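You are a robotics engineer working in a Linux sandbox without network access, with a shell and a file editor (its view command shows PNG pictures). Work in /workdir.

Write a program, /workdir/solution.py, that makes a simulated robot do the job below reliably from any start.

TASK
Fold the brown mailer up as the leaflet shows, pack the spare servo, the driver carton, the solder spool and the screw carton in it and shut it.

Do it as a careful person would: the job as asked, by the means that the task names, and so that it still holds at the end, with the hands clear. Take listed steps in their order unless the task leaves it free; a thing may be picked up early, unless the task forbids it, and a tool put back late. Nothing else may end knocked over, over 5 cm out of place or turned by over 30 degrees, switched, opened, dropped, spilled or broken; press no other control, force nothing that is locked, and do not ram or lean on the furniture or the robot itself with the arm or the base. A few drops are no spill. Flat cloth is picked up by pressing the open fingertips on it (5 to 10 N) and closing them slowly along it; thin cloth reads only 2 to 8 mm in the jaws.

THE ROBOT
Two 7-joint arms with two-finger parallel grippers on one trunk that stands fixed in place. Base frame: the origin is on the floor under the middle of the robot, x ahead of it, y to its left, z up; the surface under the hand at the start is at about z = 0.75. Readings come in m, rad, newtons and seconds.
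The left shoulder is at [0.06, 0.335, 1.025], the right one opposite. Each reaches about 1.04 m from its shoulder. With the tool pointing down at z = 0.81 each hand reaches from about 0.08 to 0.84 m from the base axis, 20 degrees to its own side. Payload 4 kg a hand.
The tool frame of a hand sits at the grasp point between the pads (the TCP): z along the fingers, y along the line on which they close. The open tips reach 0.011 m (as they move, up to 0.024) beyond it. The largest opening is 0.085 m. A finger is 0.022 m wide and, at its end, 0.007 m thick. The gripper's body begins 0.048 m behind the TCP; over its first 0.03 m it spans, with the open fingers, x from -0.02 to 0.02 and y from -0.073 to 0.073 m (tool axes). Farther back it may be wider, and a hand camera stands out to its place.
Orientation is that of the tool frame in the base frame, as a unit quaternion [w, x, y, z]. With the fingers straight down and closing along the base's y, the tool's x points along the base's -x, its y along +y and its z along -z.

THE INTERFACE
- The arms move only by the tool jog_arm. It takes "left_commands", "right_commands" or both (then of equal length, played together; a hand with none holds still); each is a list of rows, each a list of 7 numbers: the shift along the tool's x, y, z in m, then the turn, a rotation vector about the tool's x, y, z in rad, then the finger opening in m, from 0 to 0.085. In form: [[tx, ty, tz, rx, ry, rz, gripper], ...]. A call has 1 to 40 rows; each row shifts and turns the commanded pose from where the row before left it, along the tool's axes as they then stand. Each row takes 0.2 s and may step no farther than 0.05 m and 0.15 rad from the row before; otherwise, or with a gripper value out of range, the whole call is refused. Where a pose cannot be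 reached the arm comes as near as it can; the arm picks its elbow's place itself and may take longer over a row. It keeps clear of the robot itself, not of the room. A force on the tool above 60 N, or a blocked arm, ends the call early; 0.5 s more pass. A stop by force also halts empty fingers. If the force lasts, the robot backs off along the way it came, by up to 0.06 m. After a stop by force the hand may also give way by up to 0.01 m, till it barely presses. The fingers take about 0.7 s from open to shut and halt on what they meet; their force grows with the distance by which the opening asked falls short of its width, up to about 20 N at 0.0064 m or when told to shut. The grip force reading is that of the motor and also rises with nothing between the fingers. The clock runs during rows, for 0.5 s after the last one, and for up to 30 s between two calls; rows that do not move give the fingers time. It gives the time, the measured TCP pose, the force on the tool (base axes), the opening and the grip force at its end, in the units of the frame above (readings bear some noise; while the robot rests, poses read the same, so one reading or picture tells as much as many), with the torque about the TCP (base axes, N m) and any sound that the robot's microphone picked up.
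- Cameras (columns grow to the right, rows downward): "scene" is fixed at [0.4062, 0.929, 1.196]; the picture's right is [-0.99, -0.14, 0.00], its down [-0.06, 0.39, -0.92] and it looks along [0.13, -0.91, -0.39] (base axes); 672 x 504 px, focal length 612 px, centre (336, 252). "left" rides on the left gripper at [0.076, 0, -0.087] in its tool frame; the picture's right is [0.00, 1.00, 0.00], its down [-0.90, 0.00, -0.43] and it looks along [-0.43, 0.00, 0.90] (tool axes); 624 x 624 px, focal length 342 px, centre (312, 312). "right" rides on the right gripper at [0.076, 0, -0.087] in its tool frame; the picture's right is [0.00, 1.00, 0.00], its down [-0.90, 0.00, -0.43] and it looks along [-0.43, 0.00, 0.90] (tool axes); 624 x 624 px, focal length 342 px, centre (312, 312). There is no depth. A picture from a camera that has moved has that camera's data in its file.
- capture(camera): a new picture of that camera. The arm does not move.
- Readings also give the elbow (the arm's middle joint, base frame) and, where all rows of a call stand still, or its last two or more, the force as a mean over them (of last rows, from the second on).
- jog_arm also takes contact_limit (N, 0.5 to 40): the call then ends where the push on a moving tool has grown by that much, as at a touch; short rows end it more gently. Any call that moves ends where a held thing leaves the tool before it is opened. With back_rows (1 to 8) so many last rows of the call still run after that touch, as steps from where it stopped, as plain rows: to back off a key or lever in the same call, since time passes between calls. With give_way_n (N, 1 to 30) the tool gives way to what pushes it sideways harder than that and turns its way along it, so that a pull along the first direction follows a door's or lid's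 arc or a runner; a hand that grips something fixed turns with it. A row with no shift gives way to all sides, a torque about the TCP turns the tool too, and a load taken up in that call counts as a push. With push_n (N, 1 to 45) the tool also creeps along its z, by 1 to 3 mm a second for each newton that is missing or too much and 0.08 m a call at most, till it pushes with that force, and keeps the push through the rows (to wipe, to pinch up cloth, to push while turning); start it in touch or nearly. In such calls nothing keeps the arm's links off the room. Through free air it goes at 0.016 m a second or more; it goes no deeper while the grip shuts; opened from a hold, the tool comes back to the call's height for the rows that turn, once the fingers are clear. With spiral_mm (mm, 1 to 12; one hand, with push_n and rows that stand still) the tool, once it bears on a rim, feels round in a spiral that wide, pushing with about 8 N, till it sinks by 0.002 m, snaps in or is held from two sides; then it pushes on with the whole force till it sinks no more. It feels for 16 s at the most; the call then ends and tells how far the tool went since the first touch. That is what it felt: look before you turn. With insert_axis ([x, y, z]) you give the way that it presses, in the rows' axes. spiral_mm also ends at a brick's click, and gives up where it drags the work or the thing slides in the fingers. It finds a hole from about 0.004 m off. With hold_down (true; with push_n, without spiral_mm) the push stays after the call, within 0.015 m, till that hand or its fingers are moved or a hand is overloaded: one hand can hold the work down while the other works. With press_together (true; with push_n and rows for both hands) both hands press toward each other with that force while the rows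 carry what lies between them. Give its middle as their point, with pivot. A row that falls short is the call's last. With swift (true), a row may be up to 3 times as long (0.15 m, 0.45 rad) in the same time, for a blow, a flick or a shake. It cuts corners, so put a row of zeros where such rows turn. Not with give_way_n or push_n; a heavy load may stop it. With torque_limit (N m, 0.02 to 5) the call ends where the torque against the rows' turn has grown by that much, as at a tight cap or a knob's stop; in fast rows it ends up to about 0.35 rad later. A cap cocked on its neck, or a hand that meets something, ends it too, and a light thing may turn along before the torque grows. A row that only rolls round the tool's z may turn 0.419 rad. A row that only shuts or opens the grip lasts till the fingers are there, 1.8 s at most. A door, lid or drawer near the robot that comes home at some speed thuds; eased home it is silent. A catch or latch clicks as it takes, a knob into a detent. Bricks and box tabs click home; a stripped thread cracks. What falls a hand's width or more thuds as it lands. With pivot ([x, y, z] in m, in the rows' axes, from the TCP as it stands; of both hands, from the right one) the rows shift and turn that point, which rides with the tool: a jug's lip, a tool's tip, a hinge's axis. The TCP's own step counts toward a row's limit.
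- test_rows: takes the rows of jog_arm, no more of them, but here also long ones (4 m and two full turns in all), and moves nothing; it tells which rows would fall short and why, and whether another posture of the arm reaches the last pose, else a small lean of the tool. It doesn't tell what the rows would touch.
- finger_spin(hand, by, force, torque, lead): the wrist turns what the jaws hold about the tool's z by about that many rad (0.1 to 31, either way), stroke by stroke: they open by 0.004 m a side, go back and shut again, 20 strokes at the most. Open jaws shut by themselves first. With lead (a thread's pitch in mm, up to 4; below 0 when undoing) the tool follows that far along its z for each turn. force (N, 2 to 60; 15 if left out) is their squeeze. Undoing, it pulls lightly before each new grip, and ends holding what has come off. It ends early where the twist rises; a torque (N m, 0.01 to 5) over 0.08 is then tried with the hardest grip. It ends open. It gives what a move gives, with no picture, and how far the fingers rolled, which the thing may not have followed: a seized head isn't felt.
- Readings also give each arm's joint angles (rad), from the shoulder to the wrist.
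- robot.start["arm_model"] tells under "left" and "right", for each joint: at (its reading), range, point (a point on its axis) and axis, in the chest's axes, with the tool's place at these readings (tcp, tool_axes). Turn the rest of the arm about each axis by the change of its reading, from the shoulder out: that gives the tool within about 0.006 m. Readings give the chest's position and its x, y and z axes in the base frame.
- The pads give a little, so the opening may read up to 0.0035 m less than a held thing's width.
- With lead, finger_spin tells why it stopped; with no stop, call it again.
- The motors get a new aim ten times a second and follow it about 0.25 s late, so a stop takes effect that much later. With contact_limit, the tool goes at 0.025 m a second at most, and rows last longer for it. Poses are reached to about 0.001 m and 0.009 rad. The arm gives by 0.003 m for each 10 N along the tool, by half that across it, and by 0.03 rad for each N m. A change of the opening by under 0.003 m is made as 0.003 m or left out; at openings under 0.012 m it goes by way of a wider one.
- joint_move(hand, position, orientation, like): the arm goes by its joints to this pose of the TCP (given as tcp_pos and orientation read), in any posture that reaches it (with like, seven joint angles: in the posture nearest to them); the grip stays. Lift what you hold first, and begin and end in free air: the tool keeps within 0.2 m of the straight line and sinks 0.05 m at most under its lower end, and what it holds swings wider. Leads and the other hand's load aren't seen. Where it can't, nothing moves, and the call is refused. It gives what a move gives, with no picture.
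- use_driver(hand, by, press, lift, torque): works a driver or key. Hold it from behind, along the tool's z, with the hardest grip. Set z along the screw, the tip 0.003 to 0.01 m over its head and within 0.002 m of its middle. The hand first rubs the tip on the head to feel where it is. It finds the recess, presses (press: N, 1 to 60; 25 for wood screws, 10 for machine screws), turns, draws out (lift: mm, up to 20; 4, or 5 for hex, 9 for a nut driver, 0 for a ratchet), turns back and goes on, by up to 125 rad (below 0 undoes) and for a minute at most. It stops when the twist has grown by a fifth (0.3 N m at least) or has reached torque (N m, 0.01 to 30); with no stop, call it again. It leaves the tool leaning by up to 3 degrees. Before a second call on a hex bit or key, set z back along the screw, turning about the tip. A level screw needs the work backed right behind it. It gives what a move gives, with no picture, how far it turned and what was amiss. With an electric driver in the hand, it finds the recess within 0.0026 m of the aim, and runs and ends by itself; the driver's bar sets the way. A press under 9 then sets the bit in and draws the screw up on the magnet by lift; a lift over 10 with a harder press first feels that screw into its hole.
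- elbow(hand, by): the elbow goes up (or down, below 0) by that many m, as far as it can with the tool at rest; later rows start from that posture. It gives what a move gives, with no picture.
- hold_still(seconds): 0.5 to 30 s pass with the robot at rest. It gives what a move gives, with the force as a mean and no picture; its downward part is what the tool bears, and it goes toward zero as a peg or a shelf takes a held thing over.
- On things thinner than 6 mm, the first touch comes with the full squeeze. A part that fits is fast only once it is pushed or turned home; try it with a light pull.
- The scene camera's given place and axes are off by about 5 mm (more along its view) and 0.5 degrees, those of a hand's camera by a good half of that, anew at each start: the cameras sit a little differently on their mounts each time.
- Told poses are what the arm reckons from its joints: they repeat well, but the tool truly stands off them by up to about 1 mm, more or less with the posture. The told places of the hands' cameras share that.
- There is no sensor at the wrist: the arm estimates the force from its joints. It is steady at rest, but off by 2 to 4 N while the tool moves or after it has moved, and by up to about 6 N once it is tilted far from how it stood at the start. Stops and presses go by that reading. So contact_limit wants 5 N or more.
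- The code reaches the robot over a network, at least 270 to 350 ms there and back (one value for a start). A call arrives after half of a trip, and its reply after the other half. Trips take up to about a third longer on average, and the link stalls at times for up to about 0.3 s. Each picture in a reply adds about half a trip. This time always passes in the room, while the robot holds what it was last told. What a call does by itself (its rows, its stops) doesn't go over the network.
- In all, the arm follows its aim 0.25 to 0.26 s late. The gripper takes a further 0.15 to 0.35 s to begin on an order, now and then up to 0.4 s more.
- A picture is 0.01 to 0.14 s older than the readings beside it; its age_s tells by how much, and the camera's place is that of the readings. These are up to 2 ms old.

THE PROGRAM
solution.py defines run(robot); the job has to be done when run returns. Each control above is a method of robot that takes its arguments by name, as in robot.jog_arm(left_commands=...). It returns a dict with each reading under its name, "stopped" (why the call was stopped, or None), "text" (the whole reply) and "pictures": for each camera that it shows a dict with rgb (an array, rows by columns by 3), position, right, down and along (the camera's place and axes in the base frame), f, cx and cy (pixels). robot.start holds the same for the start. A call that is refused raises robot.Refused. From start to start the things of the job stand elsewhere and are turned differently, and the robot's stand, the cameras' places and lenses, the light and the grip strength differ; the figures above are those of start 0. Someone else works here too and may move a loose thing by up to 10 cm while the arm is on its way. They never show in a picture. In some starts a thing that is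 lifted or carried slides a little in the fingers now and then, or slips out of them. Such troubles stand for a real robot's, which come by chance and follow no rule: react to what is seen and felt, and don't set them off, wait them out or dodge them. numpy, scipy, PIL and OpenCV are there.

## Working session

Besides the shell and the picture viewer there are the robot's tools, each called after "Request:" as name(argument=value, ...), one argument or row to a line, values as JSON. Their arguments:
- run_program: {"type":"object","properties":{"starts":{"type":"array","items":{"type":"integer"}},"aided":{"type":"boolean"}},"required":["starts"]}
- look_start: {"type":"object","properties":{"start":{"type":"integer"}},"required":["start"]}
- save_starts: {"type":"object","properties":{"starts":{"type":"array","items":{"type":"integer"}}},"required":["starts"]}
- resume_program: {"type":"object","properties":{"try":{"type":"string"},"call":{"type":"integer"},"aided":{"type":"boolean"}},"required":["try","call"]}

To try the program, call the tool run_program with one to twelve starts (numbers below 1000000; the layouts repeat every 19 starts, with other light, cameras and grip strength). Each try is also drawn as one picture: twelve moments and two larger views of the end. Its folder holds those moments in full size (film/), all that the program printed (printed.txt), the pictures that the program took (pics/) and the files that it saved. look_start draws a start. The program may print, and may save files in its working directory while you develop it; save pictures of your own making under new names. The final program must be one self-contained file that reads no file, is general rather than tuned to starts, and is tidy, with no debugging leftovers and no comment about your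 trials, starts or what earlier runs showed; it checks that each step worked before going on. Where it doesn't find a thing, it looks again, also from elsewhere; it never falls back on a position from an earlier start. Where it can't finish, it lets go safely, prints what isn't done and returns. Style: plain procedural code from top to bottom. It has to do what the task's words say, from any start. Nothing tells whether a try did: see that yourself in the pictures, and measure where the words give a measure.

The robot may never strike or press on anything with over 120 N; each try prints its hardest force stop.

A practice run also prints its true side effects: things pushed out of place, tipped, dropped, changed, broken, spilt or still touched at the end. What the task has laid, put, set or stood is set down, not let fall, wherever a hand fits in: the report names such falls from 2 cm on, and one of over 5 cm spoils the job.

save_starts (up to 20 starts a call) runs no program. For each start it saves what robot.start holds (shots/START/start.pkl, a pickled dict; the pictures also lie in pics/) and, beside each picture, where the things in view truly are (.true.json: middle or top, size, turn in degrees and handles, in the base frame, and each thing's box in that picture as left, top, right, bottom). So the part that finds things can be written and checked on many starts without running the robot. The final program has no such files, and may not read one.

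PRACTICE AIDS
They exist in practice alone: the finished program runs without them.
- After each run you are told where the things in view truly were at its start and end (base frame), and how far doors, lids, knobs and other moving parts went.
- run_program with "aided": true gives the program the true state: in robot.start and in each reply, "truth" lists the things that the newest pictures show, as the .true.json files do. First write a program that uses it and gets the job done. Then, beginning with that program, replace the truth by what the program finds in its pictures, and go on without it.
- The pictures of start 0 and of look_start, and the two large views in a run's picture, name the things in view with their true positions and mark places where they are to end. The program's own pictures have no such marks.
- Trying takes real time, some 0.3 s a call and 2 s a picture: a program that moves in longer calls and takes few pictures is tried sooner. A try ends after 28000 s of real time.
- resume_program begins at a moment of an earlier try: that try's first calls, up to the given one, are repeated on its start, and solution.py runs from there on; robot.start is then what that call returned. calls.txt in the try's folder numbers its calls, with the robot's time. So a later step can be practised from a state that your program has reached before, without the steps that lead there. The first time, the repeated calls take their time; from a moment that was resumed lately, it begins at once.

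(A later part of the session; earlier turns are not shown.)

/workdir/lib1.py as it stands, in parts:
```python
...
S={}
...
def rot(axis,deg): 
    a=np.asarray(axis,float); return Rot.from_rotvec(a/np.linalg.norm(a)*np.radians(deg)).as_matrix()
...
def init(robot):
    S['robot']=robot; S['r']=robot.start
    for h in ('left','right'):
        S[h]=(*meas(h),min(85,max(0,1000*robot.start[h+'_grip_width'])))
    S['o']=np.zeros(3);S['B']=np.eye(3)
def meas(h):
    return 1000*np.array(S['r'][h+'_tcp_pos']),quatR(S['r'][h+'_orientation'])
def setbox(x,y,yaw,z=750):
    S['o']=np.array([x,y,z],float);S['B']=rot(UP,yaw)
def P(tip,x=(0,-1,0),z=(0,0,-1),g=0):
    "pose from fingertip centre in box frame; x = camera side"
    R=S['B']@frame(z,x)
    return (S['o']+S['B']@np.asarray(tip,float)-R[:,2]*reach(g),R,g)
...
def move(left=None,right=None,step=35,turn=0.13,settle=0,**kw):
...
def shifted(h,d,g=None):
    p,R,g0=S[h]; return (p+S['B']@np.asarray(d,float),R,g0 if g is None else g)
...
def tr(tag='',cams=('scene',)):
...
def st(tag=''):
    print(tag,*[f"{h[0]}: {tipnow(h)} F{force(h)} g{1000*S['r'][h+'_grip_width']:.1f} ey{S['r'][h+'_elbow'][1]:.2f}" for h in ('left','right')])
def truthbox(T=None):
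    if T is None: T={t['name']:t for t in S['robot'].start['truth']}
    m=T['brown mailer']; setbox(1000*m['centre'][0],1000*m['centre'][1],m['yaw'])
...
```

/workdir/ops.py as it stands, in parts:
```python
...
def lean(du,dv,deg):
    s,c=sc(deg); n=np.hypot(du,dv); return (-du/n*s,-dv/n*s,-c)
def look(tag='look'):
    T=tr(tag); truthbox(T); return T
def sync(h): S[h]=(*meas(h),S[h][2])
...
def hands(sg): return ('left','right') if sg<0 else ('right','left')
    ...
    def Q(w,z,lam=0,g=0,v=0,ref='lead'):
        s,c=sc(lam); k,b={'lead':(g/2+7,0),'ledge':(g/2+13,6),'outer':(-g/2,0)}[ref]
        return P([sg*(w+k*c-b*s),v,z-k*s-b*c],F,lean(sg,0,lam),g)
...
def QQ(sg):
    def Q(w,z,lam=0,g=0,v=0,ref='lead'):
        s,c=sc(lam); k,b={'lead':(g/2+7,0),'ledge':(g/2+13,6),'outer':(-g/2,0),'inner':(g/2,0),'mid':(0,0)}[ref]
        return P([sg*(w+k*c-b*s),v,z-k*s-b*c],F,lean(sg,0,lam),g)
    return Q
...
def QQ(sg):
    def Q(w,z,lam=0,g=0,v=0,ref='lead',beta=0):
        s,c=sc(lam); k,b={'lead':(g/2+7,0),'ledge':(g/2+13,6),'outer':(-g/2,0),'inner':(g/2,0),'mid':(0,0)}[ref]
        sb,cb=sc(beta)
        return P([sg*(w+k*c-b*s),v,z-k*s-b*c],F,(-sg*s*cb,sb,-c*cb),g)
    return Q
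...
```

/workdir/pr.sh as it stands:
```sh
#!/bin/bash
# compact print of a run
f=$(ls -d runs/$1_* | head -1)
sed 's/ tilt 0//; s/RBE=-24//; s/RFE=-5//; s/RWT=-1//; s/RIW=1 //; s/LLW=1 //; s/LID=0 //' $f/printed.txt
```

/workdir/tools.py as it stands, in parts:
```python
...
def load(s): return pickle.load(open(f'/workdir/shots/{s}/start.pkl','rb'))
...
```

Request:
resume_program(
  try="028_start16",
  call=91,
  aided=true,
)

```text
start 16: the program ran to its end; ended at 232 s after 28 calls; force stops 0; side effects: spares box front is still touched; picture: runs/034_start16/film.png
truly, at the start (base frame, m): brown mailer middle [0.416, 0.099, 0.751], turned -96.0 degrees; spare servo middle [0.446, -0.197, 0.766], turned -89.0 degrees; brown mailer inside top [0.42, 0.099, 0.753], turned -96.0 degrees; driver carton middle [0.447, -0.281, 0.764], turned -89.0 degrees; solder spool middle [0.356, -0.198, 0.765], turned -89.0 degrees; screw carton middle [0.357, -0.282, 0.764], turned -89.0 degrees; brown mailer back wall middle [0.499, 0.091, 0.751], turned to -0.0 degrees (shut 90.0, open 0.0); picking board middle [0.401, -0.24, 0.753], turned -89.0 degrees; brown mailer left outer wall middle [0.427, 0.211, 0.751], turned to -0.0 degrees (shut 90.0, open 0.0); brown mailer left back ear middle [0.508, 0.194, 0.751], turned to 0.0 degrees (shut 90.0, open 0.0); brown mailer front wall middle [0.334, 0.108, 0.751], turned to 0.0 degrees (shut 90.0, open 0.0); brown mailer right back ear middle [0.487, -0.012, 0.751], turned to 0.0 degrees (shut 90.0, open 0.0); brown mailer right outer wall middle [0.405, -0.013, 0.751], turned to -0.0 degrees (shut 90.0, open 0.0); brown mailer left wall top middle [0.431, 0.243, 0.751], turned to 0.0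 degrees (shut 90.0, open 0.0); brown mailer lid middle [0.58, 0.083, 0.751], turned to -0.0 degrees (shut 90.0, open 0.0); brown mailer left front ear middle [0.345, 0.21, 0.751], turned to -0.0 degrees (shut 90.0, open 0.0)
truly, at the end (base frame, m): brown mailer middle [0.352, 0.2, 0.752], turned -88.0 degrees; brown mailer inside top [0.356, 0.201, 0.753], turned -88.0 degrees; brown mailer left inner wall middle [0.35, 0.277, 0.782], turned to 99.0 degrees (shut 90.0, open 0.0); brown mailer left outer wall middle [0.35, 0.284, 0.781], turned to 89.6 degrees (shut 90.0, open 0.0); brown mailer left back ear middle [0.381, 0.281, 0.78], turned to 89.5 degrees (shut 90.0, open 0.0); brown mailer left wall top middle [0.35, 0.281, 0.81], turned to 80.2 degrees (shut 90.0, open 0.0); brown mailer front wall middle [0.297, 0.199, 0.78], turned to 88.8 degrees (shut 90.0, open 0.0); brown mailer left front ear middle [0.319, 0.28, 0.78], turned to 89.5 degrees (shut 90.0, open 0.0); brown mailer left lid wing middle [0.407, 0.295, 0.863], turned to 1.0 degrees (shut 90.0, open 0.0); brown mailer back wall middle [0.407, 0.202, 0.781], turned to 87.8 degrees (shut 90.0, open 0.0); brown mailer right outer wall middle [0.355, 0.088, 0.752], turned to 0.8 degrees (shut 90.0, open 0.0); brown mailer lid middle [0.41, 0.202, 0.862], turned to 0.5 degrees (shut 90.0, open 0.0); brown mailer right back ear middle [0.42, 0.101, 0.779], turned to -24.1 degrees (shut 90.0, open 0.0); brown mailer tuck flap middle [0.41, 0.202, 0.94], turned to 3.5 degrees (shut 90.0, open 0.0); picking board middle [0.401, -0.24, 0.753], turned -89.0 degrees
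truly, parts that move: brown mailer back wall turns from 90 (shut) to 0 (open) degrees: -0 at the start, -0 to 92 on the way, 87.8 at the end; brown mailer left outer wall turns from 90 (shut) to 0 (open) degrees: -0 at the start, -0 to 90.4 on the way, 89.6 at the end; brown mailer left back ear turns from 90 (shut) to 0 (open) degrees: 0 at the start, 0 to 90.2 on the way, 89.5 at the end; brown mailer front wall turns from 90 (shut) to 0 (open) degrees: 0 at the start, 0 to 89.9 on the way, 88.8 at the end; brown mailer right back ear turns from 90 (shut) to 0 (open) degrees: 0 at the start, -24.2 to 0 on the way, -24.1 at the end; brown mailer right outer wall turns from 90 (shut) to 0 (open) degrees: -0 at the start, -0 to 4 on the way, 0.8 at the end; brown mailer left wall top turns from 90 (shut) to 0 (open) degrees: 0 at the start, -0.3 to 99 on the way, 80.2 at the end; brown mailer lid turns from 90 (shut) to 0 (open) degrees: -0 at the start, -0 to 0.5 on the way, 0.5 at the end
.7   -7.8    8.8] F[ 1.7 -0.9 -0.6] g0.0 ey0.75 r: [ 22.9 -54.6  17.5] F[ 0.7 -0.4  1. ] g2.7 ey-0.17
 box [ 2.  -0.1 11. ] yaw -88.0 tilt 5 BW=90 FW=89 LBE=84 LFE=88 LOW=1 LID=0 RBE=-24 ROW=4 RWT=1
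down l: [-192.8   -8.     9. ] F[-0.6 -0.8 -2.9] g0.0 ey0.75 r: [ 16.4 -53.2  10.5] F[10.2 -1.9 13.8] g2.7 ey-0.16
look box [-3.9  1.2  2. ] yaw -88.0 tilt 0 BW=89 FW=89 LBE=84 LFE=88 LIW=8 LOW=11 LWT=8 LID=0 RBE=-24 ROW=1 RWT=1
 l: [-148.9   -7.6   58.3] F[ 2.2 -0.5 -2.6] g0.0 ey0.74 r: [ 19.6 -52.7  10.4] F[10.4 -1.3 17.9] g3.3 ey-0.15
50 box [-1.  1.  2.] yaw -88.0 tilt 0 BW=89 FW=89 LBE=84 LFE=88 LIW=10 LLW=1 LOW=40 LWT=18 LID=0 RBE=-24 ROW=1
 l: [-72.4  -7.   64.2] F[-0.7 -1.1 -0.5] g37.2 ey0.73 r: [ 19.2 -52.7  10.3] F[ 9.8 -0.9 17.1] g3.3 ey-0.15
up box [-1.  1.  2.] yaw -88.0 tilt 0 BW=88 FW=89 LBE=90 LFE=90 LIW=12 LLW=1 LOW=90 LWT=46 LID=0 RBE=-24 ROW=1
 l: [-72.1  -5.3  59.3] F[-2.  -3.3  3. ] g37.2 ey0.72 r: [ 19.1 -52.7  10.3] F[ 9.9 -0.7 16.7] g3.3 ey-0.15
38deg box [-1.  1.  1.] yaw -88.0 tilt 0 BW=88 FW=89 LBE=90 LFE=90 LIW=12 LLW=1 LOW=90 LWT=61 LID=0 RBE=-24 ROW=1
 l: [-68.5   7.   45.2] F[-2.6 -1.7  0. ] g36.9 ey0.59 r: [ 19.1 -52.7  10. ] F[10.1 -1.3 16.5] g3.3 ey-0.15
20deg box [-0.9  2.   1. ] yaw -88.0 tilt 0 BW=88 FW=89 LBE=90 LFE=90 LIW=10 LLW=1 LOW=90 LWT=98 LID=0 RBE=-24 ROW=1 TF=4
 l: [-69.5  20.1  25.2] F[-2.4 -2.   3.5] g33.3 ey0.46 r: [ 18.7 -52.2   9.9] F[ 9.8 -0.7 16.3] g3.3 ey-0.15
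0deg box [-0.9  2.   1. ] yaw -89.0 tilt 0 BW=88 FW=89 LBE=90 LFE=90 LIW=47 LLW=1 LOW=90 LWT=99 LID=0 RBE=-24 RIW=1 ROW=1 RWT=1 TF=4
 l: [-75.3  20.7  21.3] F[-0.3 -2.2 11.6] g23.1 ey0.46 r: [ 18.3 -52.2   9.8] F[ 9.1 -0.4 16.6] g3.3 ey-0.15
18 box [-1.9  2.1  1. ] yaw -89.0 tilt 0 BW=88 FW=89 LBE=89 LFE=89 LIW=64 LLW=1 LOW=89 LWT=97 LID=0 RBE=-24 RIW=1 ROW=1 TF=4
 l: [-77.2  20.6  21.5] F[ 0.9 -2.  11. ] g20.1 ey0.47 r: [ 18.3 -52.2   9.8] F[ 9.9 -0.1 17.1] g3.3 ey-0.15
12 box [-1.9  2.1  1. ] yaw -89.0 tilt 0 BW=88 FW=89 LBE=89 LFE=89 LIW=80 LLW=1 LOW=89 LWT=86 LID=0 RBE=-24 RIW=1 ROW=1 TF=4
 l: [-78.8  21.   21.5] F[-1.  -2.6 15.4] g16.5 ey0.47 r: [ 18.3 -52.2   9.7] F[ 9.6  0.1 16.4] g3.3 ey-0.15
shut box [-1.9  2.1  1. ] yaw -89.0 tilt 0 BW=88 FW=89 LBE=89 LFE=89 LIW=97 LLW=1 LOW=89 LWT=75 LID=0 RBE=-24 RIW=1 ROW=1 TF=4
 l: [-78.7  20.2  17.2] F[-0.1 -0.8 -0.6] g20.4 ey0.47 r: [ 17.8 -52.2   9.7] F[ 9.1  0.5 16.8] g3.3 ey-0.15
open box [-1.9  2.1  2. ] yaw -88.0 tilt 0 BW=88 FW=89 LBE=90 LFE=90 LIW=99 LLW=1 LOW=90 LWT=80 LID=0 RBE=-24 ROW=1 TF=4
```

```bash
cd /workdir; ./pr.sh 034 | head -8; grep -n -i "click\|sound" runs/034_start16/printed.txt runs/034_start16/calls.txt; sed -n 92,125p runs/034_start16/calls.txt | tr '\n' ';'; python3 -c "
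import pickle
d=pickle.load(open('shots/0/start.pkl','rb')); print(d.keys())"
```

```text
look box [349. 194. 752.] yaw -87.0 BW=92 FW=90 LBE=84 LFE=88  
look box [0. 0. 2.] yaw -87.0 BW=92 FW=90 LBE=84 LFE=88  
unloaded l: [-197.5   39.1   90.5] F[ 1.3 -0.8 -0.6] g0.0 ey0.45 r: [ 31.3 -56.8  11.7] F[-1.  -0.6 -1.3] g2.7 ey-0.17
 box [10.9 -2.6  3. ] yaw -88.0 tilt 1 BW=91 FW=90 LBE=84 LFE=88  
rolled l: [-221.7   -7.8    8.8] F[ 1.7 -0.9 -0.6] g0.0 ey0.75 r: [ 22.9 -54.6  17.5] F[ 0.7 -0.4  1. ] g2.7 ey-0.17
 box [ 2.  -0.1 11. ] yaw -88.0 tilt 5 BW=90 FW=89 LBE=84 LFE=88 LOW=1  ROW=4 RWT=1
down l: [-192.8   -8.     9. ] F[-0.6 -0.8 -2.9] g0.0 ey0.75 r: [ 16.4 -53.2  10.5] F[10.2 -1.9 13.8] g2.7 ey-0.16
look box [-3.9  1.2  2. ] yaw -88.0 BW=89 FW=89 LBE=84 LFE=88 LIW=8 LOW=11 LWT=8  ROW=1 RWT=1
92 198.1 s capture;93 198.6 s capture;94 200.4 s jog_arm;95 200.7 s capture;96 203.5 s jog_arm;97 203.9 s capture;98 205.3 s jog_arm;99 206.9 s jog_arm;100 208.3 s jog_arm;101 208.7 s capture;102 211.3 s jog_arm;103 211.6 s capture;104 214.8 s jog_arm;105 215.2 s capture;106 216.4 s jog_arm;107 216.7 s capture;108 218.5 s jog_arm;109 218.8 s capture;110 221.3 s jog_arm;111 221.7 s capture;112 223.7 s jog_arm;113 224.0 s capture;114 226.3 s jog_arm;115 226.6 s capture;116 228.7 s jog_arm;117 229.0 s capture;118 231.0 s jog_arm;119 231.3 s capture;dict_keys(['stopped', 'text', 'time', 'left_tcp_pos', 'left_orientation', 'left_ft_force', 'left_wrist_torque', 'left_grip_width', 'left_finger_force', 'left_joint angles', 'left_elbow', 'right_tcp_pos', 'right_orientation', 'right_ft_force', 'right_wrist_torque', 'right_grip_width', 'right_finger_force', 'right_joint angles', 'right_elbow', 'chest position', 'chest axes', 'pictures', 'arm_model'])
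```

View /workdir/runs/034_start16/film.png

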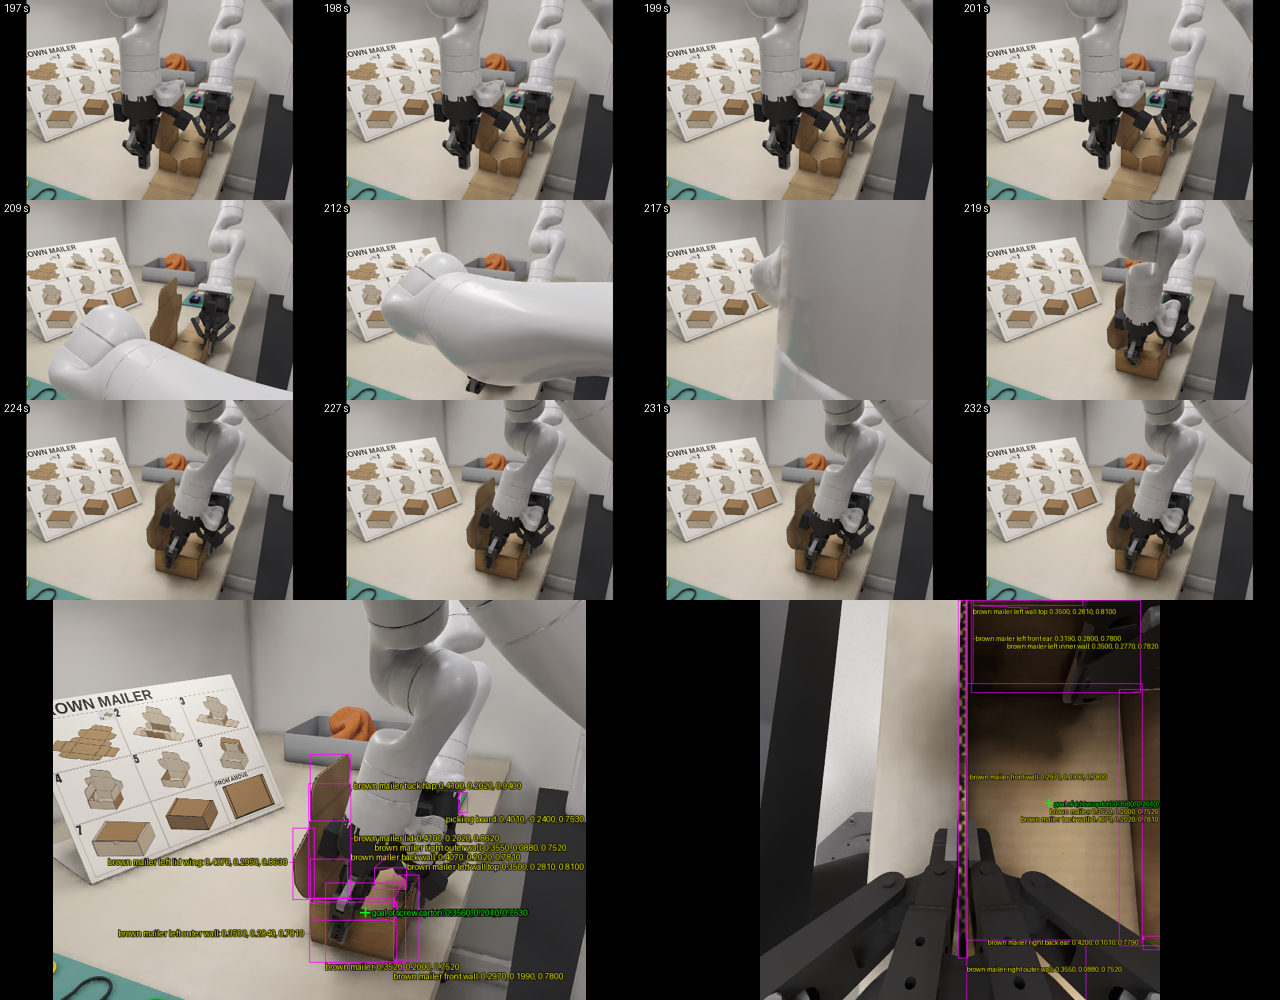

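```bash
cd /workdir
cat > e.py <<'E'
def run(robot):
    init(robot); sg=-1; look(); h,o=hands(sg); Q=QQ(sg)
    O=lambda w,z,lam,g,v,b:Q(w,z,lam,g,v,'outer',b)
    S[h]=(S[h][0]+S[h][1][:,2]*4.4,S[h][1],12)
    move(**{h:[O(79.5,18,0,0,20,15)]},step=5,settle=4); st(); print(S['r']['text']); print(S['r'].keys()); tr('shut')
    robot.hold_still(seconds=2); tr('later')
    move(**{h:[O(88,18,0,20,20,15)]},step=5,settle=4); st(); print(S['r']['text']); tr('open')
    move(**{h:[O(91,22,0,30,20,15),O(91,90,0,30,0,15),P([-200,0,120],F,g=30)]},step=20,settle=2); st(); tr('free')
    sync(o)
    move(**{o:[shifted(o,[0,0,0],30)]*4+[shifted(o,[60,0,110],30)]},settle=1); sync(o); look('released')
    move(**{o:[P([10,-5,160],(-1,0,0),lean(1,0,25),85)]})
    robot.capture(camera='right'); robot.hold_still(seconds=10); tr('later')
E
cat lib1.py ops.py e.py > solution.py
```

```text
(no output)
```

Request:
resume_program(
  try="034_start16",
  call=115,
  aided=true,
)

```text
start 16: the program ran to its end; ended at 257 s after 15 calls; force stops 0; side effects: none; picture: runs/035_start16/film.png
truly, at the start (base frame, m): brown mailer middle [0.416, 0.099, 0.751], turned -96.0 degrees; spare servo middle [0.446, -0.197, 0.766], turned -89.0 degrees; brown mailer inside top [0.42, 0.099, 0.753], turned -96.0 degrees; driver carton middle [0.447, -0.281, 0.764], turned -89.0 degrees; solder spool middle [0.356, -0.198, 0.765], turned -89.0 degrees; screw carton middle [0.357, -0.282, 0.764], turned -89.0 degrees; brown mailer back wall middle [0.499, 0.091, 0.751], turned to -0.0 degrees (shut 90.0, open 0.0); picking board middle [0.401, -0.24, 0.753], turned -89.0 degrees; brown mailer left outer wall middle [0.427, 0.211, 0.751], turned to -0.0 degrees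 (shut 90.0, open 0.0); brown mailer left back ear middle [0.508, 0.194, 0.751], turned to 0.0 degrees (shut 90.0, open 0.0); brown mailer front wall middle [0.334, 0.108, 0.751], turned to 0.0 degrees (shut 90.0, open 0.0); brown mailer right back ear middle [0.487, -0.012, 0.751], turned to 0.0 degrees (shut 90.0, open 0.0); brown mailer right outer wall middle [0.405, -0.013, 0.751], turned to -0.0 degrees (shut 90.0, open 0.0); brown mailer left wall top middle [0.431, 0.243, 0.751], turned to 0.0 degrees (shut 90.0, open 0.0); brown mailer lid middle [0.58, 0.083, 0.751], turned to -0.0 degrees (shut 90.0, open 0.0); brown mailer left front ear middle [0.345, 0.21, 0.751], turned to -0.0 degrees (shut 90.0, open 0.0)
truly, at the end (base frame, m): brown mailer middle [0.353, 0.203, 0.751], turned -88.0 degrees; spare servo middle [0.446, -0.197, 0.766], turned -89.0 degrees; brown mailer inside top [0.357, 0.203, 0.753], turned -88.0 degrees; driver carton middle [0.447, -0.281, 0.764], turned -89.0 degrees; solder spool middle [0.356, -0.198, 0.765], turned -89.0 degrees; screw carton middle [0.357, -0.282, 0.764], turned -89.0 degrees; brown mailer tuck flap middle [0.423, 0.205, 0.939], turned to 3.2 degrees (shut 90.0, open 0.0); brown mailer lid middle [0.417, 0.205, 0.861], turned to -0.0 degrees (shut 90.0, open 0.0); brown mailer right lid wing middle [0.42, 0.112, 0.862], turned to 0.1 degrees (shut 90.0, open 0.0); brown mailer left lid wing middle [0.414, 0.298, 0.862], turned to 0.9 degrees (shut 90.0, open 0.0); brown mailer left wall top middle [0.35, 0.283, 0.81], turned to 79.1 degrees (shut 90.0, open 0.0); brown mailer front wall middle [0.298, 0.201, 0.78], turned to 88.4 degrees (shut 90.0, open 0.0); brown mailer back wall middle [0.409, 0.205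, 0.781], turned to 84.6 degrees (shut 90.0, open 0.0); brown mailer left outer wall middle [0.35, 0.287, 0.781], turned to 89.6 degrees (shut 90.0, open 0.0); brown mailer left inner wall middle [0.35, 0.279, 0.782], turned to 100.1 degrees (shut 90.0, open 0.0); brown mailer left back ear middle [0.383, 0.284, 0.781], turned to 89.4 degrees (shut 90.0, open 0.0)
truly, parts that move: brown mailer back wall turns from 90 (shut) to 0 (open) degrees: -0 at the start, -0 to 92 on the way, 84.6 at the end; brown mailer left outer wall turns from 90 (shut) to 0 (open) degrees: -0 at the start, -0 to 90.4 on the way, 89.6 at the end; brown mailer left back ear turns from 90 (shut) to 0 (open) degrees: 0 at the start, 0 to 90.2 on the way, 89.4 at the end; brown mailer front wall turns from 90 (shut) to 0 (open) degrees: 0 at the start, 0 to 89.9 on the way, 88.4 at the end; brown mailer right back ear turns from 90 (shut) to 0 (open) degrees: 0 at the start, -24.2 to 0 on the way, -24.1 at the end; brown mailer right outer wall turns from 90 (shut) to 0 (open) degrees: -0 at the start, -0 to 4 on the way, 0.8 at the end; brown mailer left wall top turns from 90 (shut) to 0 (open) degrees: 0 at the start, -0.3 to 99 on the way, 79.1 at the end; brown mailer lid turns from 90 (shut) to 0 (open) degrees: -0 at the start, -0 to 0.5 on the way, -0 at the end
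e tool's z of: [1.92, -4.189]
chest position: [-0.0003, -0.0001, 1.0247]
chest axes: [[1.0, 0.0, 0.0003], [0.0, 1.0, 0.0003], [-0.0003, -0.0003, 1.0]]
dict_keys(['stopped', 'text', 'time', 'left_tcp_pos', 'left_orientation', 'left_ft_force', 'left_mean force', 'left_wrist_torque', 'left_grip_width', 'left_finger_force', 'left_joint angles', 'left_elbow', 'right_tcp_pos', 'right_orientation', 'right_ft_force', 'right_mean force', 'right_still pressing with', 'right_wrist_torque', 'right_grip_width', 'right_finger_force', 'right_joint angles', 'right_elbow', "left joints allow a turn about the tool's z of", 'chest position', 'chest axes', 'truth', 'pictures'])
shut box [-3.   1.1  1. ] yaw -89.0 tilt 0 BW=88 FW=89 LBE=90 LFE=90 LIW=100 LLW=1 LOW=90 LWT=72 LID=0 RBE=-24 RIW=1 ROW=1 TF=4
later box [-3.   1.1  1. ] yaw -89.0 tilt 0 BW=88 FW=89 LBE=90 LFE=90 LIW=108 LLW=1 LOW=90 LWT=72 LID=0 RBE=-24 RIW=1 ROW=1 TF=4
 l: [-80.9  18.4  18.5] F[-0.6 -0.6 -0.7] g20.4 ey0.47 r: [ 17.2 -53.3   9.9] F[ 6.   1.  19.2] g3.3 ey-0.15
time: 234.8
left_tcp_pos: [0.3628, 0.2808, 0.7916]
left_orientation: [0.13, -0.005, 0.992, 0.007]
left_ft_force: [-0.6, 0.6, -0.7]
left_mean force: [-0.56, 0.56, -0.61]
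left_wrist_torque: [-0.03, -0.19, 0.14]
left_grip_width: 0.0204
left_finger_force: 0.1
left_joint angles: [-0.482, 0.735, -1.023, 2.52, 1.717, 0.71, 1.155]
left_elbow: [0.3031, 0.4669, 1.3401]
right_tcp_pos: [0.2989, 0.169, 0.7801]
right_orientation: [-0.193, 0.665, 0.692, 0.203]
right_ft_force: [1.1, -6.0, 19.2]
right_mean force: [1.05, -6.02, 19.62]
right_still pressing with: 20
right_wrist_torque: [0.26, -0.14, -0.22]
right_grip_width: 0.0033
right_finger_force: 24.8
right_joint angles: [0.651, 0.813, -0.428, 1.979, 0.6, -0.072, 0.119]
right_elbow: [0.3047, -0.1497, 1.316]
left joints allow a turn about the tool's z of: [1.92, -4.189]
chest position: [-0.0002, -0.0, 1.0247]
chest axes: [[1.0, 0.0, 0.0002], [0.0, 1.0, 0.0002], [-0.0002, -0.0002, 1.0]]
open box [-3.   1.1  2. ] yaw -89.0 tilt 0 BW=88 FW=89 LBE=90 LFE=90 LIW=102 LLW=1 LOW=90 LWT=77 RBE=-24 ROW=1 TF=4
 l: [-201.    -1.   121.8] F[ 0.2 -1.1 -0.9] g30.3 ey0.59 r: [ 17.  -53.4   9.9] F[ 5.6  1.1 18.8] g3.3 ey-0.15
free box [-4.   1.1  2. ] yaw -89.0 tilt 0 BW=88 FW=89 LBE=90 LFE=90 LIW=101 LLW=1 LOW=90 LWT=78 RBE=-24 ROW=1 RWT=1
released box [-3.   0.1  1. ] yaw -88.0 tilt 0 FW=89 LLW=1 LWT=78 RBE=-24 RFE=-5 RIW=1 ROW=1 RWT=1
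later box [0. 1. 1.] yaw -88.0 tilt 0 BW=85 FW=88 LBE=89 LIW=100 LLW=1 LOW=90 LWT=79 TF=3
```

```bash
cd /workdir; ./pr.sh 035 | head -26 | cut -c1-200; ls runs/035_start16/pics
```

```text
look box [352. 200. 751.] yaw -89.0 BW=88 FW=89 LBE=89 LFE=89 LIW=80 LOW=89 LWT=85  ROW=1 TF=4
 l: [-80.1  18.6  21.4] F[ 1.5 -1.8 12.7] g15.9 ey0.47 r: [ 17.3 -53.3  10. ] F[ 6.   1.3 19.2] g3.3 ey-0.15
time: 229.2
left_tcp_pos: [0.363, 0.2802, 0.7946]
left_orientation: [0.13, -0.011, 0.991, 0.004]
left_ft_force: [-1.8, -1.5, 12.7]
left_mean force: [-2.46, -1.84, 12.84]
left_wrist_torque: [-0.32, -0.21, 0.29]
left_grip_width: 0.0159
left_finger_force: 20.7
left_joint angles: [-0.492, 0.724, -1.03, 2.517, 1.702, 0.7, 1.164]
left_elbow: [0.2978, 0.4669, 1.3438]
right_tcp_pos: [0.2989, 0.1689, 0.7802]
right_orientation: [-0.192, 0.666, 0.692, 0.202]
right_ft_force: [1.4, -6.0, 19.2]
right_mean force: [1.33, -4.86, 17.91]
right_still pressing with: 20
right_wrist_torque: [0.31, -0.16, -0.24]
right_grip_width: 0.0033
right_finger_force: 24.5
right_joint angles: [0.653, 0.813, -0.429, 1.976, 0.6, -0.065, 0.117]
right_elbow: [0.3047, -0.1497, 1.316]
left joints allow a turn about the tool's z of: [1.92, -4.189]
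chest position: [-0.0003, -0.0001, 1.0247]
chest axes: [[1.0, 0.0, 0.0003], [0.0, 1.0, 0.0003], [-0.0003, -0.0003, 1.0]]
dict_keys(['stopped', 'text', 'time', 'left_tcp_pos', 'left_orientation', 'left_ft_force', 'left_mean force', 'left_wrist_torque', 'left_grip_width', 'left_finger_force', 'left_joint angles', 'left_el
147_scene.json
147_scene.png
148_scene.json
148_scene.png
150_scene.json
150_scene.png
152_scene.json
152_scene.png
154_scene.json
154_scene.png
156_scene.json
156_scene.png
158_scene.json
158_scene.png
160_right.json
160_right.png
163_scene.json
163_scene.png
```

View /workdir/runs/035_start16/film.png

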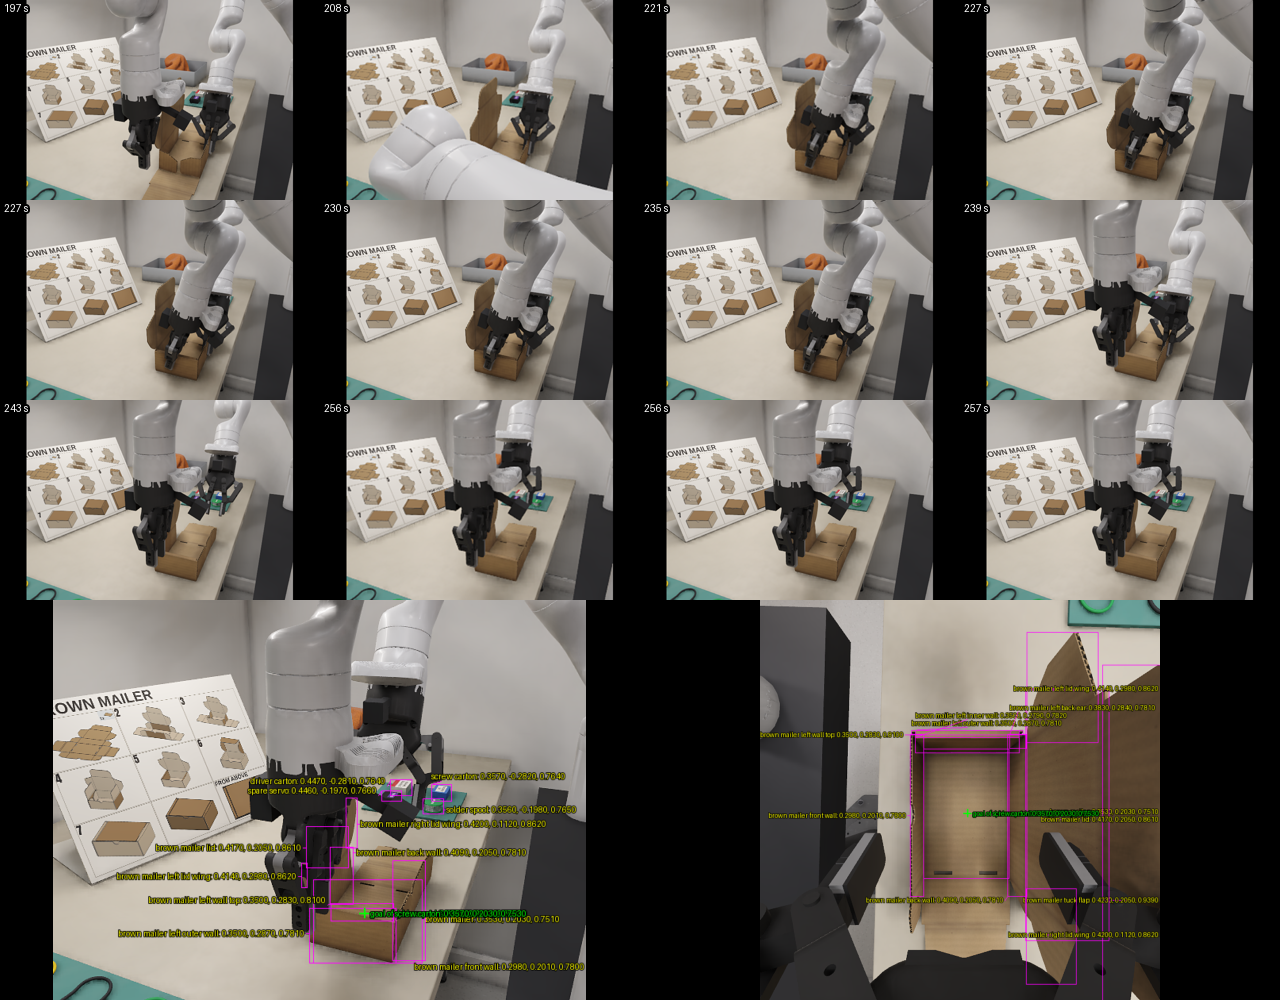

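```bash
cd /workdir
cat > ops2.py <<'E'
def sc(a): return np.sin(np.radians(a)),np.cos(np.radians(a))
def lean(du,dv,deg):
    s,c=sc(deg); n=np.hypot(du,dv); return (-du/n*s,-dv/n*s,-c)
def look(tag='look',cams=('scene',)):
    T=tr(tag,cams)
    if 'brown mailer' in T: truthbox(T)
    else: print('NO BOX')
    return T
def sync(h): S[h]=(*meas(h),S[h][2])
F=(0,-1,0); BK=(0,1,0)
def hands(sg): return ('left','right') if sg<0 else ('right','left')
def boxyaw(): return np.degrees(np.arctan2(S['B'][1,0],S['B'][0,0]))
def glide(x,y,yaw,f,step=14):
    o0=S['o'].copy(); a0=boxyaw(); da=(yaw-a0+180)%360-180
    k=int(max(np.hypot(x-o0[0],y-o0[1])/step,abs(da)/(step/3),1))+1; W=[]
    for t in np.linspace(0,1,k+1)[1:]:
        setbox(o0[0]+(x-o0[0])*t,o0[1]+(y-o0[1])*t,a0+da*t); W.append(f())
    return W
def turned(pose,about,axis,deg):
    c=S['o']+S['B']@np.asarray(about,float); R=rot(S['B']@np.asarray(axis,float),deg)
    return (c+R@(pose[0]-c),R@pose[1],pose[2])
def QQ(sg):
    def Q(w,z,lam=0,g=0,v=0,ref='lead',beta=0):
        s,c=sc(lam); k,b={'lead':(g/2+7,0),'ledge':(g/2+13,6),'outer':(-g/2,0),'inner':(g/2,0),'mid':(0,0)}[ref]
        sb,cb=sc(beta)
        return P([sg*(w+k*c-b*s),v,z-k*s-b*c],F,(-sg*s*cb,sb,-c*cb),g)
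    return Q
def HP(sg,z=0,g=0,back=0):
    "holder on the front wall; sg = side being worked on"
    s,c=sc(30); return P([-sg*(16+back*s),-54,8.5+z+back*c],(sg,0,0),lean(-sg,0,30),g)
def park(sg): return P([sg*170,-40,150],(-sg,0,0),lean(sg,0,30),0)
def s_hold(sg,to=None):
    h,o=hands(sg)
    move(**{o:[HP(sg,2,30,130)],h:[park(sg)]}); look()
    move(**{o:[HP(sg,2,30,70),HP(sg,2,30,8),HP(sg,2,30)]},step=20)
    move(**{o:HP(sg,2,0)},settle=4); st('pinched')
    if to: move(**{o:glide(*to,lambda:HP(sg,2,0))})
    move(**{o:HP(sg,-7)},step=4,settle=1); st('held'); tr()
def s_letgo(sg):
    h,o=hands(sg)
    move(**{o:[HP(sg,1),HP(sg,1,26),HP(sg,1,26),HP(sg,1,26),HP(sg,2,26,60),HP(sg,2,26,130)]},step=25)
def s_ears(sg):
    h,o=hands(sg); Z=lean(sg,0,55); X=(-sg,0,0)
    E=lambda w,v,z=14,g=0:P([sg*w,v,z],X,Z,g)
    def K(sv,a,r=38):
        s,c=sc(a); return E(80+r*c-6,sv*(54-r*s+8))
    move(**{h:[E(150,-95,80),E(112,-90)]})
    move(**{h:[K(-1,a) for a in (0,20,40,55)]},step=10); st('front ear'); tr()
    move(**{h:[E(110,-50),E(150,-50),E(150,92),E(112,92)]},step=25)
    move(**{h:[K(1,a) for a in (0,20,40,55)]},step=10); st('back ear'); tr()
    move(**{h:[E(110,50),E(150,50),E(150,0,g=70)]},step=25,settle=2); tr('kinked')
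    move(**{h:[E(115,0,g=70),E(90,0,g=44),E(70,0,g=44),E(50,0,g=50)]},step=8); st(); tr('50')
    S['robot'].hold_still(seconds=3)
    move(**{h:[E(120,0,g=50),E(160,0,60,g=50)]},step=15); tr('ears')
def s_side(sg,V=-8):
    h,o=hands(sg); Q=QQ(sg)
    move(**{h:[Q(215,90,40,v=V,ref='ledge')],o:[HP(sg,-3),HP(sg,0)]})
    W=[turned(HP(sg,0),[-sg*83,0,0],[0,-sg,0],a) for a in (2,4,6)]
    move(**{o:W,h:[Q(222,60,40,v=V,ref='ledge'),Q(222,40,40,v=V,ref='ledge'),Q(222,22,40,v=V,ref='ledge')]},step=20,settle=1); tr('rolled')
    move(**{h:[Q(185,22,40,v=V,ref='ledge')]},step=15)
    move(**{o:W[::-1]+[HP(sg,0),HP(sg,-4),HP(sg,-7)]}); st('down'); tr()
    C=lambda p,g=0,R=92:Q(83+R*sc(p)[1],1.5+R*sc(p)[0],40,g,V,'ledge')
    move(**{h:[C(20),C(30),C(40),C(50),C(60),C(70),C(80,15),C(90,36),C(100,36),C(110,36)]},step=10); st(); tr('up')
    O=lambda w,z,lam,g,v=15,b=15:Q(w,z,lam,g,v,'outer',b)
    move(**{h:[O(85,48,38,36,-4,3),O(85,40,20,40,6,10),O(85,25,0,46)]},step=5); st(); tr('0deg')
    move(**{h:[O(85,13,0,38)]},step=4,settle=2); st(); tr('low')
    move(**{h:[O(85,13,0,26),O(85,14,0,18),O(83,15,0,8),O(79.5,16,0,0)]},step=2,settle=4); st(); tr('shut')
    move(**{h:[O(89,16,0,20)]},step=5,settle=4); st(); tr('open')
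    move(**{h:[O(90,50,0,22,5),O(90,95,0,22,-10),Q(150,110,10,0,-20,'mid',10)]},step=20); tr('free')
def s_wing(sg,vl=57,z=100):
    h,o=hands(sg); Z=lean(sg,0,55); X=(-sg,0,0); g=46
    E=lambda w,v,g=g:P([sg*(w+6),vl+v,z],X,Z,g)
    def K(a,r=34):
        s,c=sc(a); return E(72+r*c,-r*s+g/2+7)
    move(**{h:[E(150,-40),E(150,52),E(106,52)]})
    move(**{h:[K(0),K(20),K(40)]},step=8); st(); tr('40')
    move(**{h:[K(60),K(75),K(90)]},step=8); st(); tr('90')
    move(**{h:[E(55,-3),E(38,-3)]},step=8); st(); tr('in')
    move(**{h:[E(38,-2,0)]},settle=6); st(); tr('squeezed')
    move(**{h:[E(38,-3)]*4+[E(80,-5),E(150,-10)]},step=12); tr('wing')
def s_lidback(sg,U=0):
    h,o=hands(sg); X=(-sg,0,0)
    def at(th,b,g=0,up=0):
        s,c=sc(th); sb,cb=sc(b); return P([sg*U,57+105*s-33*sb,59.5+105*c+33*cb+up],X,lean(0,-1,b),g)
    move(**{h:[P([sg*170,20,250],X,g=70),at(2,0,70,50),at(2,0,70)]})
    move(**{h:at(2,0)},settle=5); st('flap'); tr()
    move(**{h:[at(t,b) for t,b in zip(np.linspace(10,85,9),np.linspace(3,25,9))]},step=12); st(); tr('back')
    move(**{h:[at(t,b) for t,b in zip(np.linspace(80,42,5),np.linspace(24,14,5))]},step=12)
    move(**{h:[at(42,14,50)]*4+[at(42,8,50,60)]}); tr('lid')
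E
cat > e.py <<'E'
def run(robot):
    init(robot); look()
    move(right=[P([170,-20,170],(-1,0,0),lean(1,0,30))])
    s_hold(1,(375,195,-90)); s_ears(1); s_side(1); s_wing(1)
E
cat lib1.py ops2.py e.py > solution.py; tail -3 runs/035_start16/calls.txt
```

```text
128 244.9 s capture
129 255.9 s hold_still
130 256.2 s capture
```

Request:
resume_program(
  try="035_start16",
  call=130,
  aided=true,
)

```text
start 16: the program ran to its end; ended at 352 s after 52 calls; force stops 0; side effects: spares box front is still touched; picture: runs/036_start16/film.png
truly, at the start (base frame, m): brown mailer middle [0.416, 0.099, 0.751], turned -96.0 degrees; spare servo middle [0.446, -0.197, 0.766], turned -89.0 degrees; brown mailer inside top [0.42, 0.099, 0.753], turned -96.0 degrees; driver carton middle [0.447, -0.281, 0.764], turned -89.0 degrees; solder spool middle [0.356, -0.198, 0.765], turned -89.0 degrees; screw carton middle [0.357, -0.282, 0.764], turned -89.0 degrees; brown mailer back wall middle [0.499, 0.091, 0.751], turned to -0.0 degrees (shut 90.0, open 0.0); picking board middle [0.401, -0.24, 0.753], turned -89.0 degrees; brown mailer left outer wall middle [0.427, 0.211, 0.751], turned to -0.0 degrees (shut 90.0, open 0.0); brown mailer left back ear middle [0.508, 0.194, 0.751], turned to 0.0 degrees (shut 90.0, open 0.0); brown mailer front wall middle [0.334, 0.108, 0.751], turned to 0.0 degrees (shut 90.0, open 0.0); brown mailer right back ear middle [0.487, -0.012, 0.751], turned to 0.0 degrees (shut 90.0, open 0.0); brown mailer right outer wall middle [0.405, -0.013, 0.751], turned to -0.0 degrees (shut 90.0, open 0.0); brown mailer left wall top middle [0.431, 0.243, 0.751], turned to 0.0 degrees (shut 90.0, open 0.0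); brown mailer lid middle [0.58, 0.083, 0.751], turned to -0.0 degrees (shut 90.0, open 0.0); brown mailer left front ear middle [0.345, 0.21, 0.751], turned to -0.0 degrees (shut 90.0, open 0.0)
truly, at the end (base frame, m): brown mailer middle [0.374, 0.196, 0.752], turned -90.0 degrees; brown mailer inside top [0.378, 0.196, 0.753], turned -90.0 degrees; driver carton middle [0.447, -0.281, 0.764], turned -89.0 degrees; solder spool middle [0.356, -0.198, 0.765], turned -89.0 degrees; screw carton middle [0.357, -0.282, 0.764], turned -89.0 degrees; brown mailer front wall middle [0.32, 0.196, 0.78], turned to 89.4 degrees (shut 90.0, open 0.0); brown mailer left front ear middle [0.344, 0.276, 0.779], turned to 89.5 degrees (shut 90.0, open 0.0); brown mailer left inner wall middle [0.375, 0.272, 0.782], turned to 98.8 degrees (shut 90.0, open 0.0); brown mailer left outer wall middle [0.375, 0.279, 0.781], turned to 89.6 degrees (shut 90.0, open 0.0); brown mailer left wall top middle [0.375, 0.276, 0.81], turned to 80.4 degrees (shut 90.0, open 0.0); brown mailer right lid wing middle [0.41, 0.125, 0.863], turned to 94.7 degrees (shut 90.0, open 0.0); brown mailer back wall middle [0.429, 0.195, 0.781], turned to 89.1 degrees (shut 90.0, open 0.0); brown mailer right inner wall middle [0.374, 0.119, 0.782], turned to 98.9 degrees (shut 90.0, open 0.0); brown mailer right wall top middle [0.374, 0.116, 0.81], turned to 80.3 degrees (shut 90.0, open 0.0); brown mailer right outer wall middle [0.374, 0.112, 0.781], turned to 89.6 degrees (shut 90.0, open 0.0); brown mailer lid middle [0.431, 0.195, 0.862], turned to -1.4 degrees (shut 90.0, open 0.0)
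truly, parts that move: brown mailer back wall turns from 90 (shut) to 0 (open) degrees: -0 at the start, -0 to 91.3 on the way, 89.1 at the end; brown mailer left outer wall turns from 90 (shut) to 0 (open) degrees: -0 at the start, -0 to 90.4 on the way, 89.6 at the end; brown mailer left back ear turns from 90 (shut) to 0 (open) degrees: 0 at the start, 0 to 0 on the way, 0 at the end; brown mailer front wall turns from 90 (shut) to 0 (open) degrees: 0 at the start, 0 to 91.3 on the way, 89.4 at the end; brown mailer right back ear turns from 90 (shut) to 0 (open) degrees: 0 at the start, -24.2 to 151.3 on the way, 89.5 at the end; brown mailer right outer wall turns from 90 (shut) to 0 (open) degrees: -0 at the start, -0 to 90.5 on the way, 89.6 at the end; brown mailer left wall top turns from 90 (shut) to 0 (open) degrees: 0 at the start, 0 to 85.5 on the way, 80.4 at the end; brown mailer lid turns from 90 (shut) to 0 (open) degrees: -0 at the start, -2 to 7.1 on the way, -1.4 at the end
[-1. -1. 13.] yaw -90.0 tilt 7 BW=88 FW=86 LFE=89 LIW=99 LOW=90 LWT=80 RBE=87 RFE=87
down l: [-17.  -54.5   9.6] F[ 0.7 -1.3  3.8] g2.7 ey0.55 r: [190.6  -8.    8.8] F[ 2.7 -0.1 -1.7] g0.0 ey-0.48
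 box [-1.  0.  2.] yaw -90.0 tilt 0 BW=88 FW=89 LFE=90 LIW=99 LLW=1 LOW=90 LWT=80 RBE=87 RIW=6 ROW=11 RWT=7
 l: [-17.5 -54.1   9.3] F[-1.3 -1.4  2.9] g3.3 ey0.55 r: [71.3 -7.3 64.3] F[ 5.  -0.2  1.4] g37.5 ey-0.36
up box [-2.  0.  1.] yaw -90.0 tilt 0 BW=88 FW=89 LFE=90 LIW=99 LLW=1 LOW=90 LWT=80 RBE=90 ROW=90 TF=3
   !! heard: click, click
 l: [-16.3 -54.8   9.5] F[ 0.6 -0.5  4.7] g2.7 ey0.55 r: [60.7 14.5 24.9] F[ 2.1 -0.2  1.9] g46.8 ey-0.14
0deg box [-1. -1.  1.] yaw -90.0 tilt 0 BW=88 FW=89 LFE=90 LIW=99 LLW=1 LOW=90 LWT=80 RBE=90 RIW=35 ROW=90 TF=3
 l: [-16.3 -55.    9.4] F[ 0.6 -1.3  4.9] g2.7 ey0.55 r: [65.1 15.3 13.1] F[ 2.5 -0.9  0.7] g38.4 ey-0.14
low box [-1. -1.  2.] yaw -90.0 tilt 0 BW=88 FW=89 LFE=90 LIW=99 LLW=1 LOW=90 LWT=80 RBE=90 ROW=90 TF=3
   !! heard: click, click
 l: [-16.7 -55.    9.3] F[ 0.4 -3.   1.1] g2.7 ey0.55 r: [79.3 15.  15. ] F[ 3.1  1.7 -2.3] g9.6 ey-0.15
shut box [-1. -1.  2.] yaw -90.0 tilt 1 BW=89 FW=90 LFE=90 LIW=99 LLW=1 LOW=90 LWT=80 RBE=90 ROW=90 TF=3
 l: [-16.2 -54.5   9.3] F[ 1.1 -1.4 -0.3] g2.7 ey0.55 r: [78.  14.7 15.9] F[2.5 0.2 1.1] g20.4 ey-0.15
open box [-1. -1.  2.] yaw -90.0 tilt 1 BW=89 FW=90 LFE=90 LIW=99 LLW=1 LOW=90 LWT=80 RBE=90 ROW=90 TF=3
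free box [-1. -1.  2.] yaw -90.0 tilt 1 BW=89 FW=90 LFE=90 LIW=99 LLW=1 LOW=90 LWT=80 RBE=90 ROW=90 TF=3
 l: [-16.5 -55.4   9.1] F[-0.  -3.3  0.9] g3.3 ey0.55 r: [104.1  65.6  99.8] F[ 5.3  1.  -0.8] g46.8 ey-0.47
40 box [-1. -1.  4.] yaw -91.0 tilt 2 BW=91 FW=91 LFE=90 LIW=99 LLW=1 LOW=90 LWT=80 LID=7 RBE=90 ROW=90 TF=3
 l: [-17.2 -54.1   9.6] F[-2.8 -1.9  1.2] g3.3 ey0.56 r: [79.  52.5 99.1] F[ 7.5 -0.3 -0.4] g47.1 ey-0.42
90 box [-3.  0.  4.] yaw -89.0 tilt 2 BW=91 FW=91 LFE=90 LIW=99 LLW=1 LOW=90 LWT=80 LID=5 RBE=90 ROW=90 TF=3
 l: [-16.8 -54.3   9.2] F[-0.  -1.3  0.1] g3.3 ey0.55 r: [ 43.5  53.3 100.6] F[ 3.  -1.4 -1.2] g47.1 ey-0.38
in box [-2.  0.  2.] yaw -90.0 tilt 0 BW=90 FW=90 LFE=90 LIW=99 LLW=1 LOW=90 LWT=80 LID=-2 RBE=90 ROW=90 TF=3
 l: [-16.1 -54.4   9.4] F[ 3.1  0.5 -0.3] g2.7 ey0.55 r: [ 43.   54.1 100.1] F[ 2.3 -3.4 -0.5] g7.5 ey-0.39
squeezed box [-1.  0.  1.] yaw -91.0 tilt 0 BW=88 FW=89 LFE=90 LIW=99 LOW=90 LWT=80 RBE=90 RLW=172 ROW=90 TF=3
wing box [-1. -1.  2.] yaw -90.0 tilt 0 BW=89 FW=89 LFE=90 LIW=99 LLW=1 LOW=90 LWT=80 LID=-1 RBE=90 ROW=90 TF=3
```

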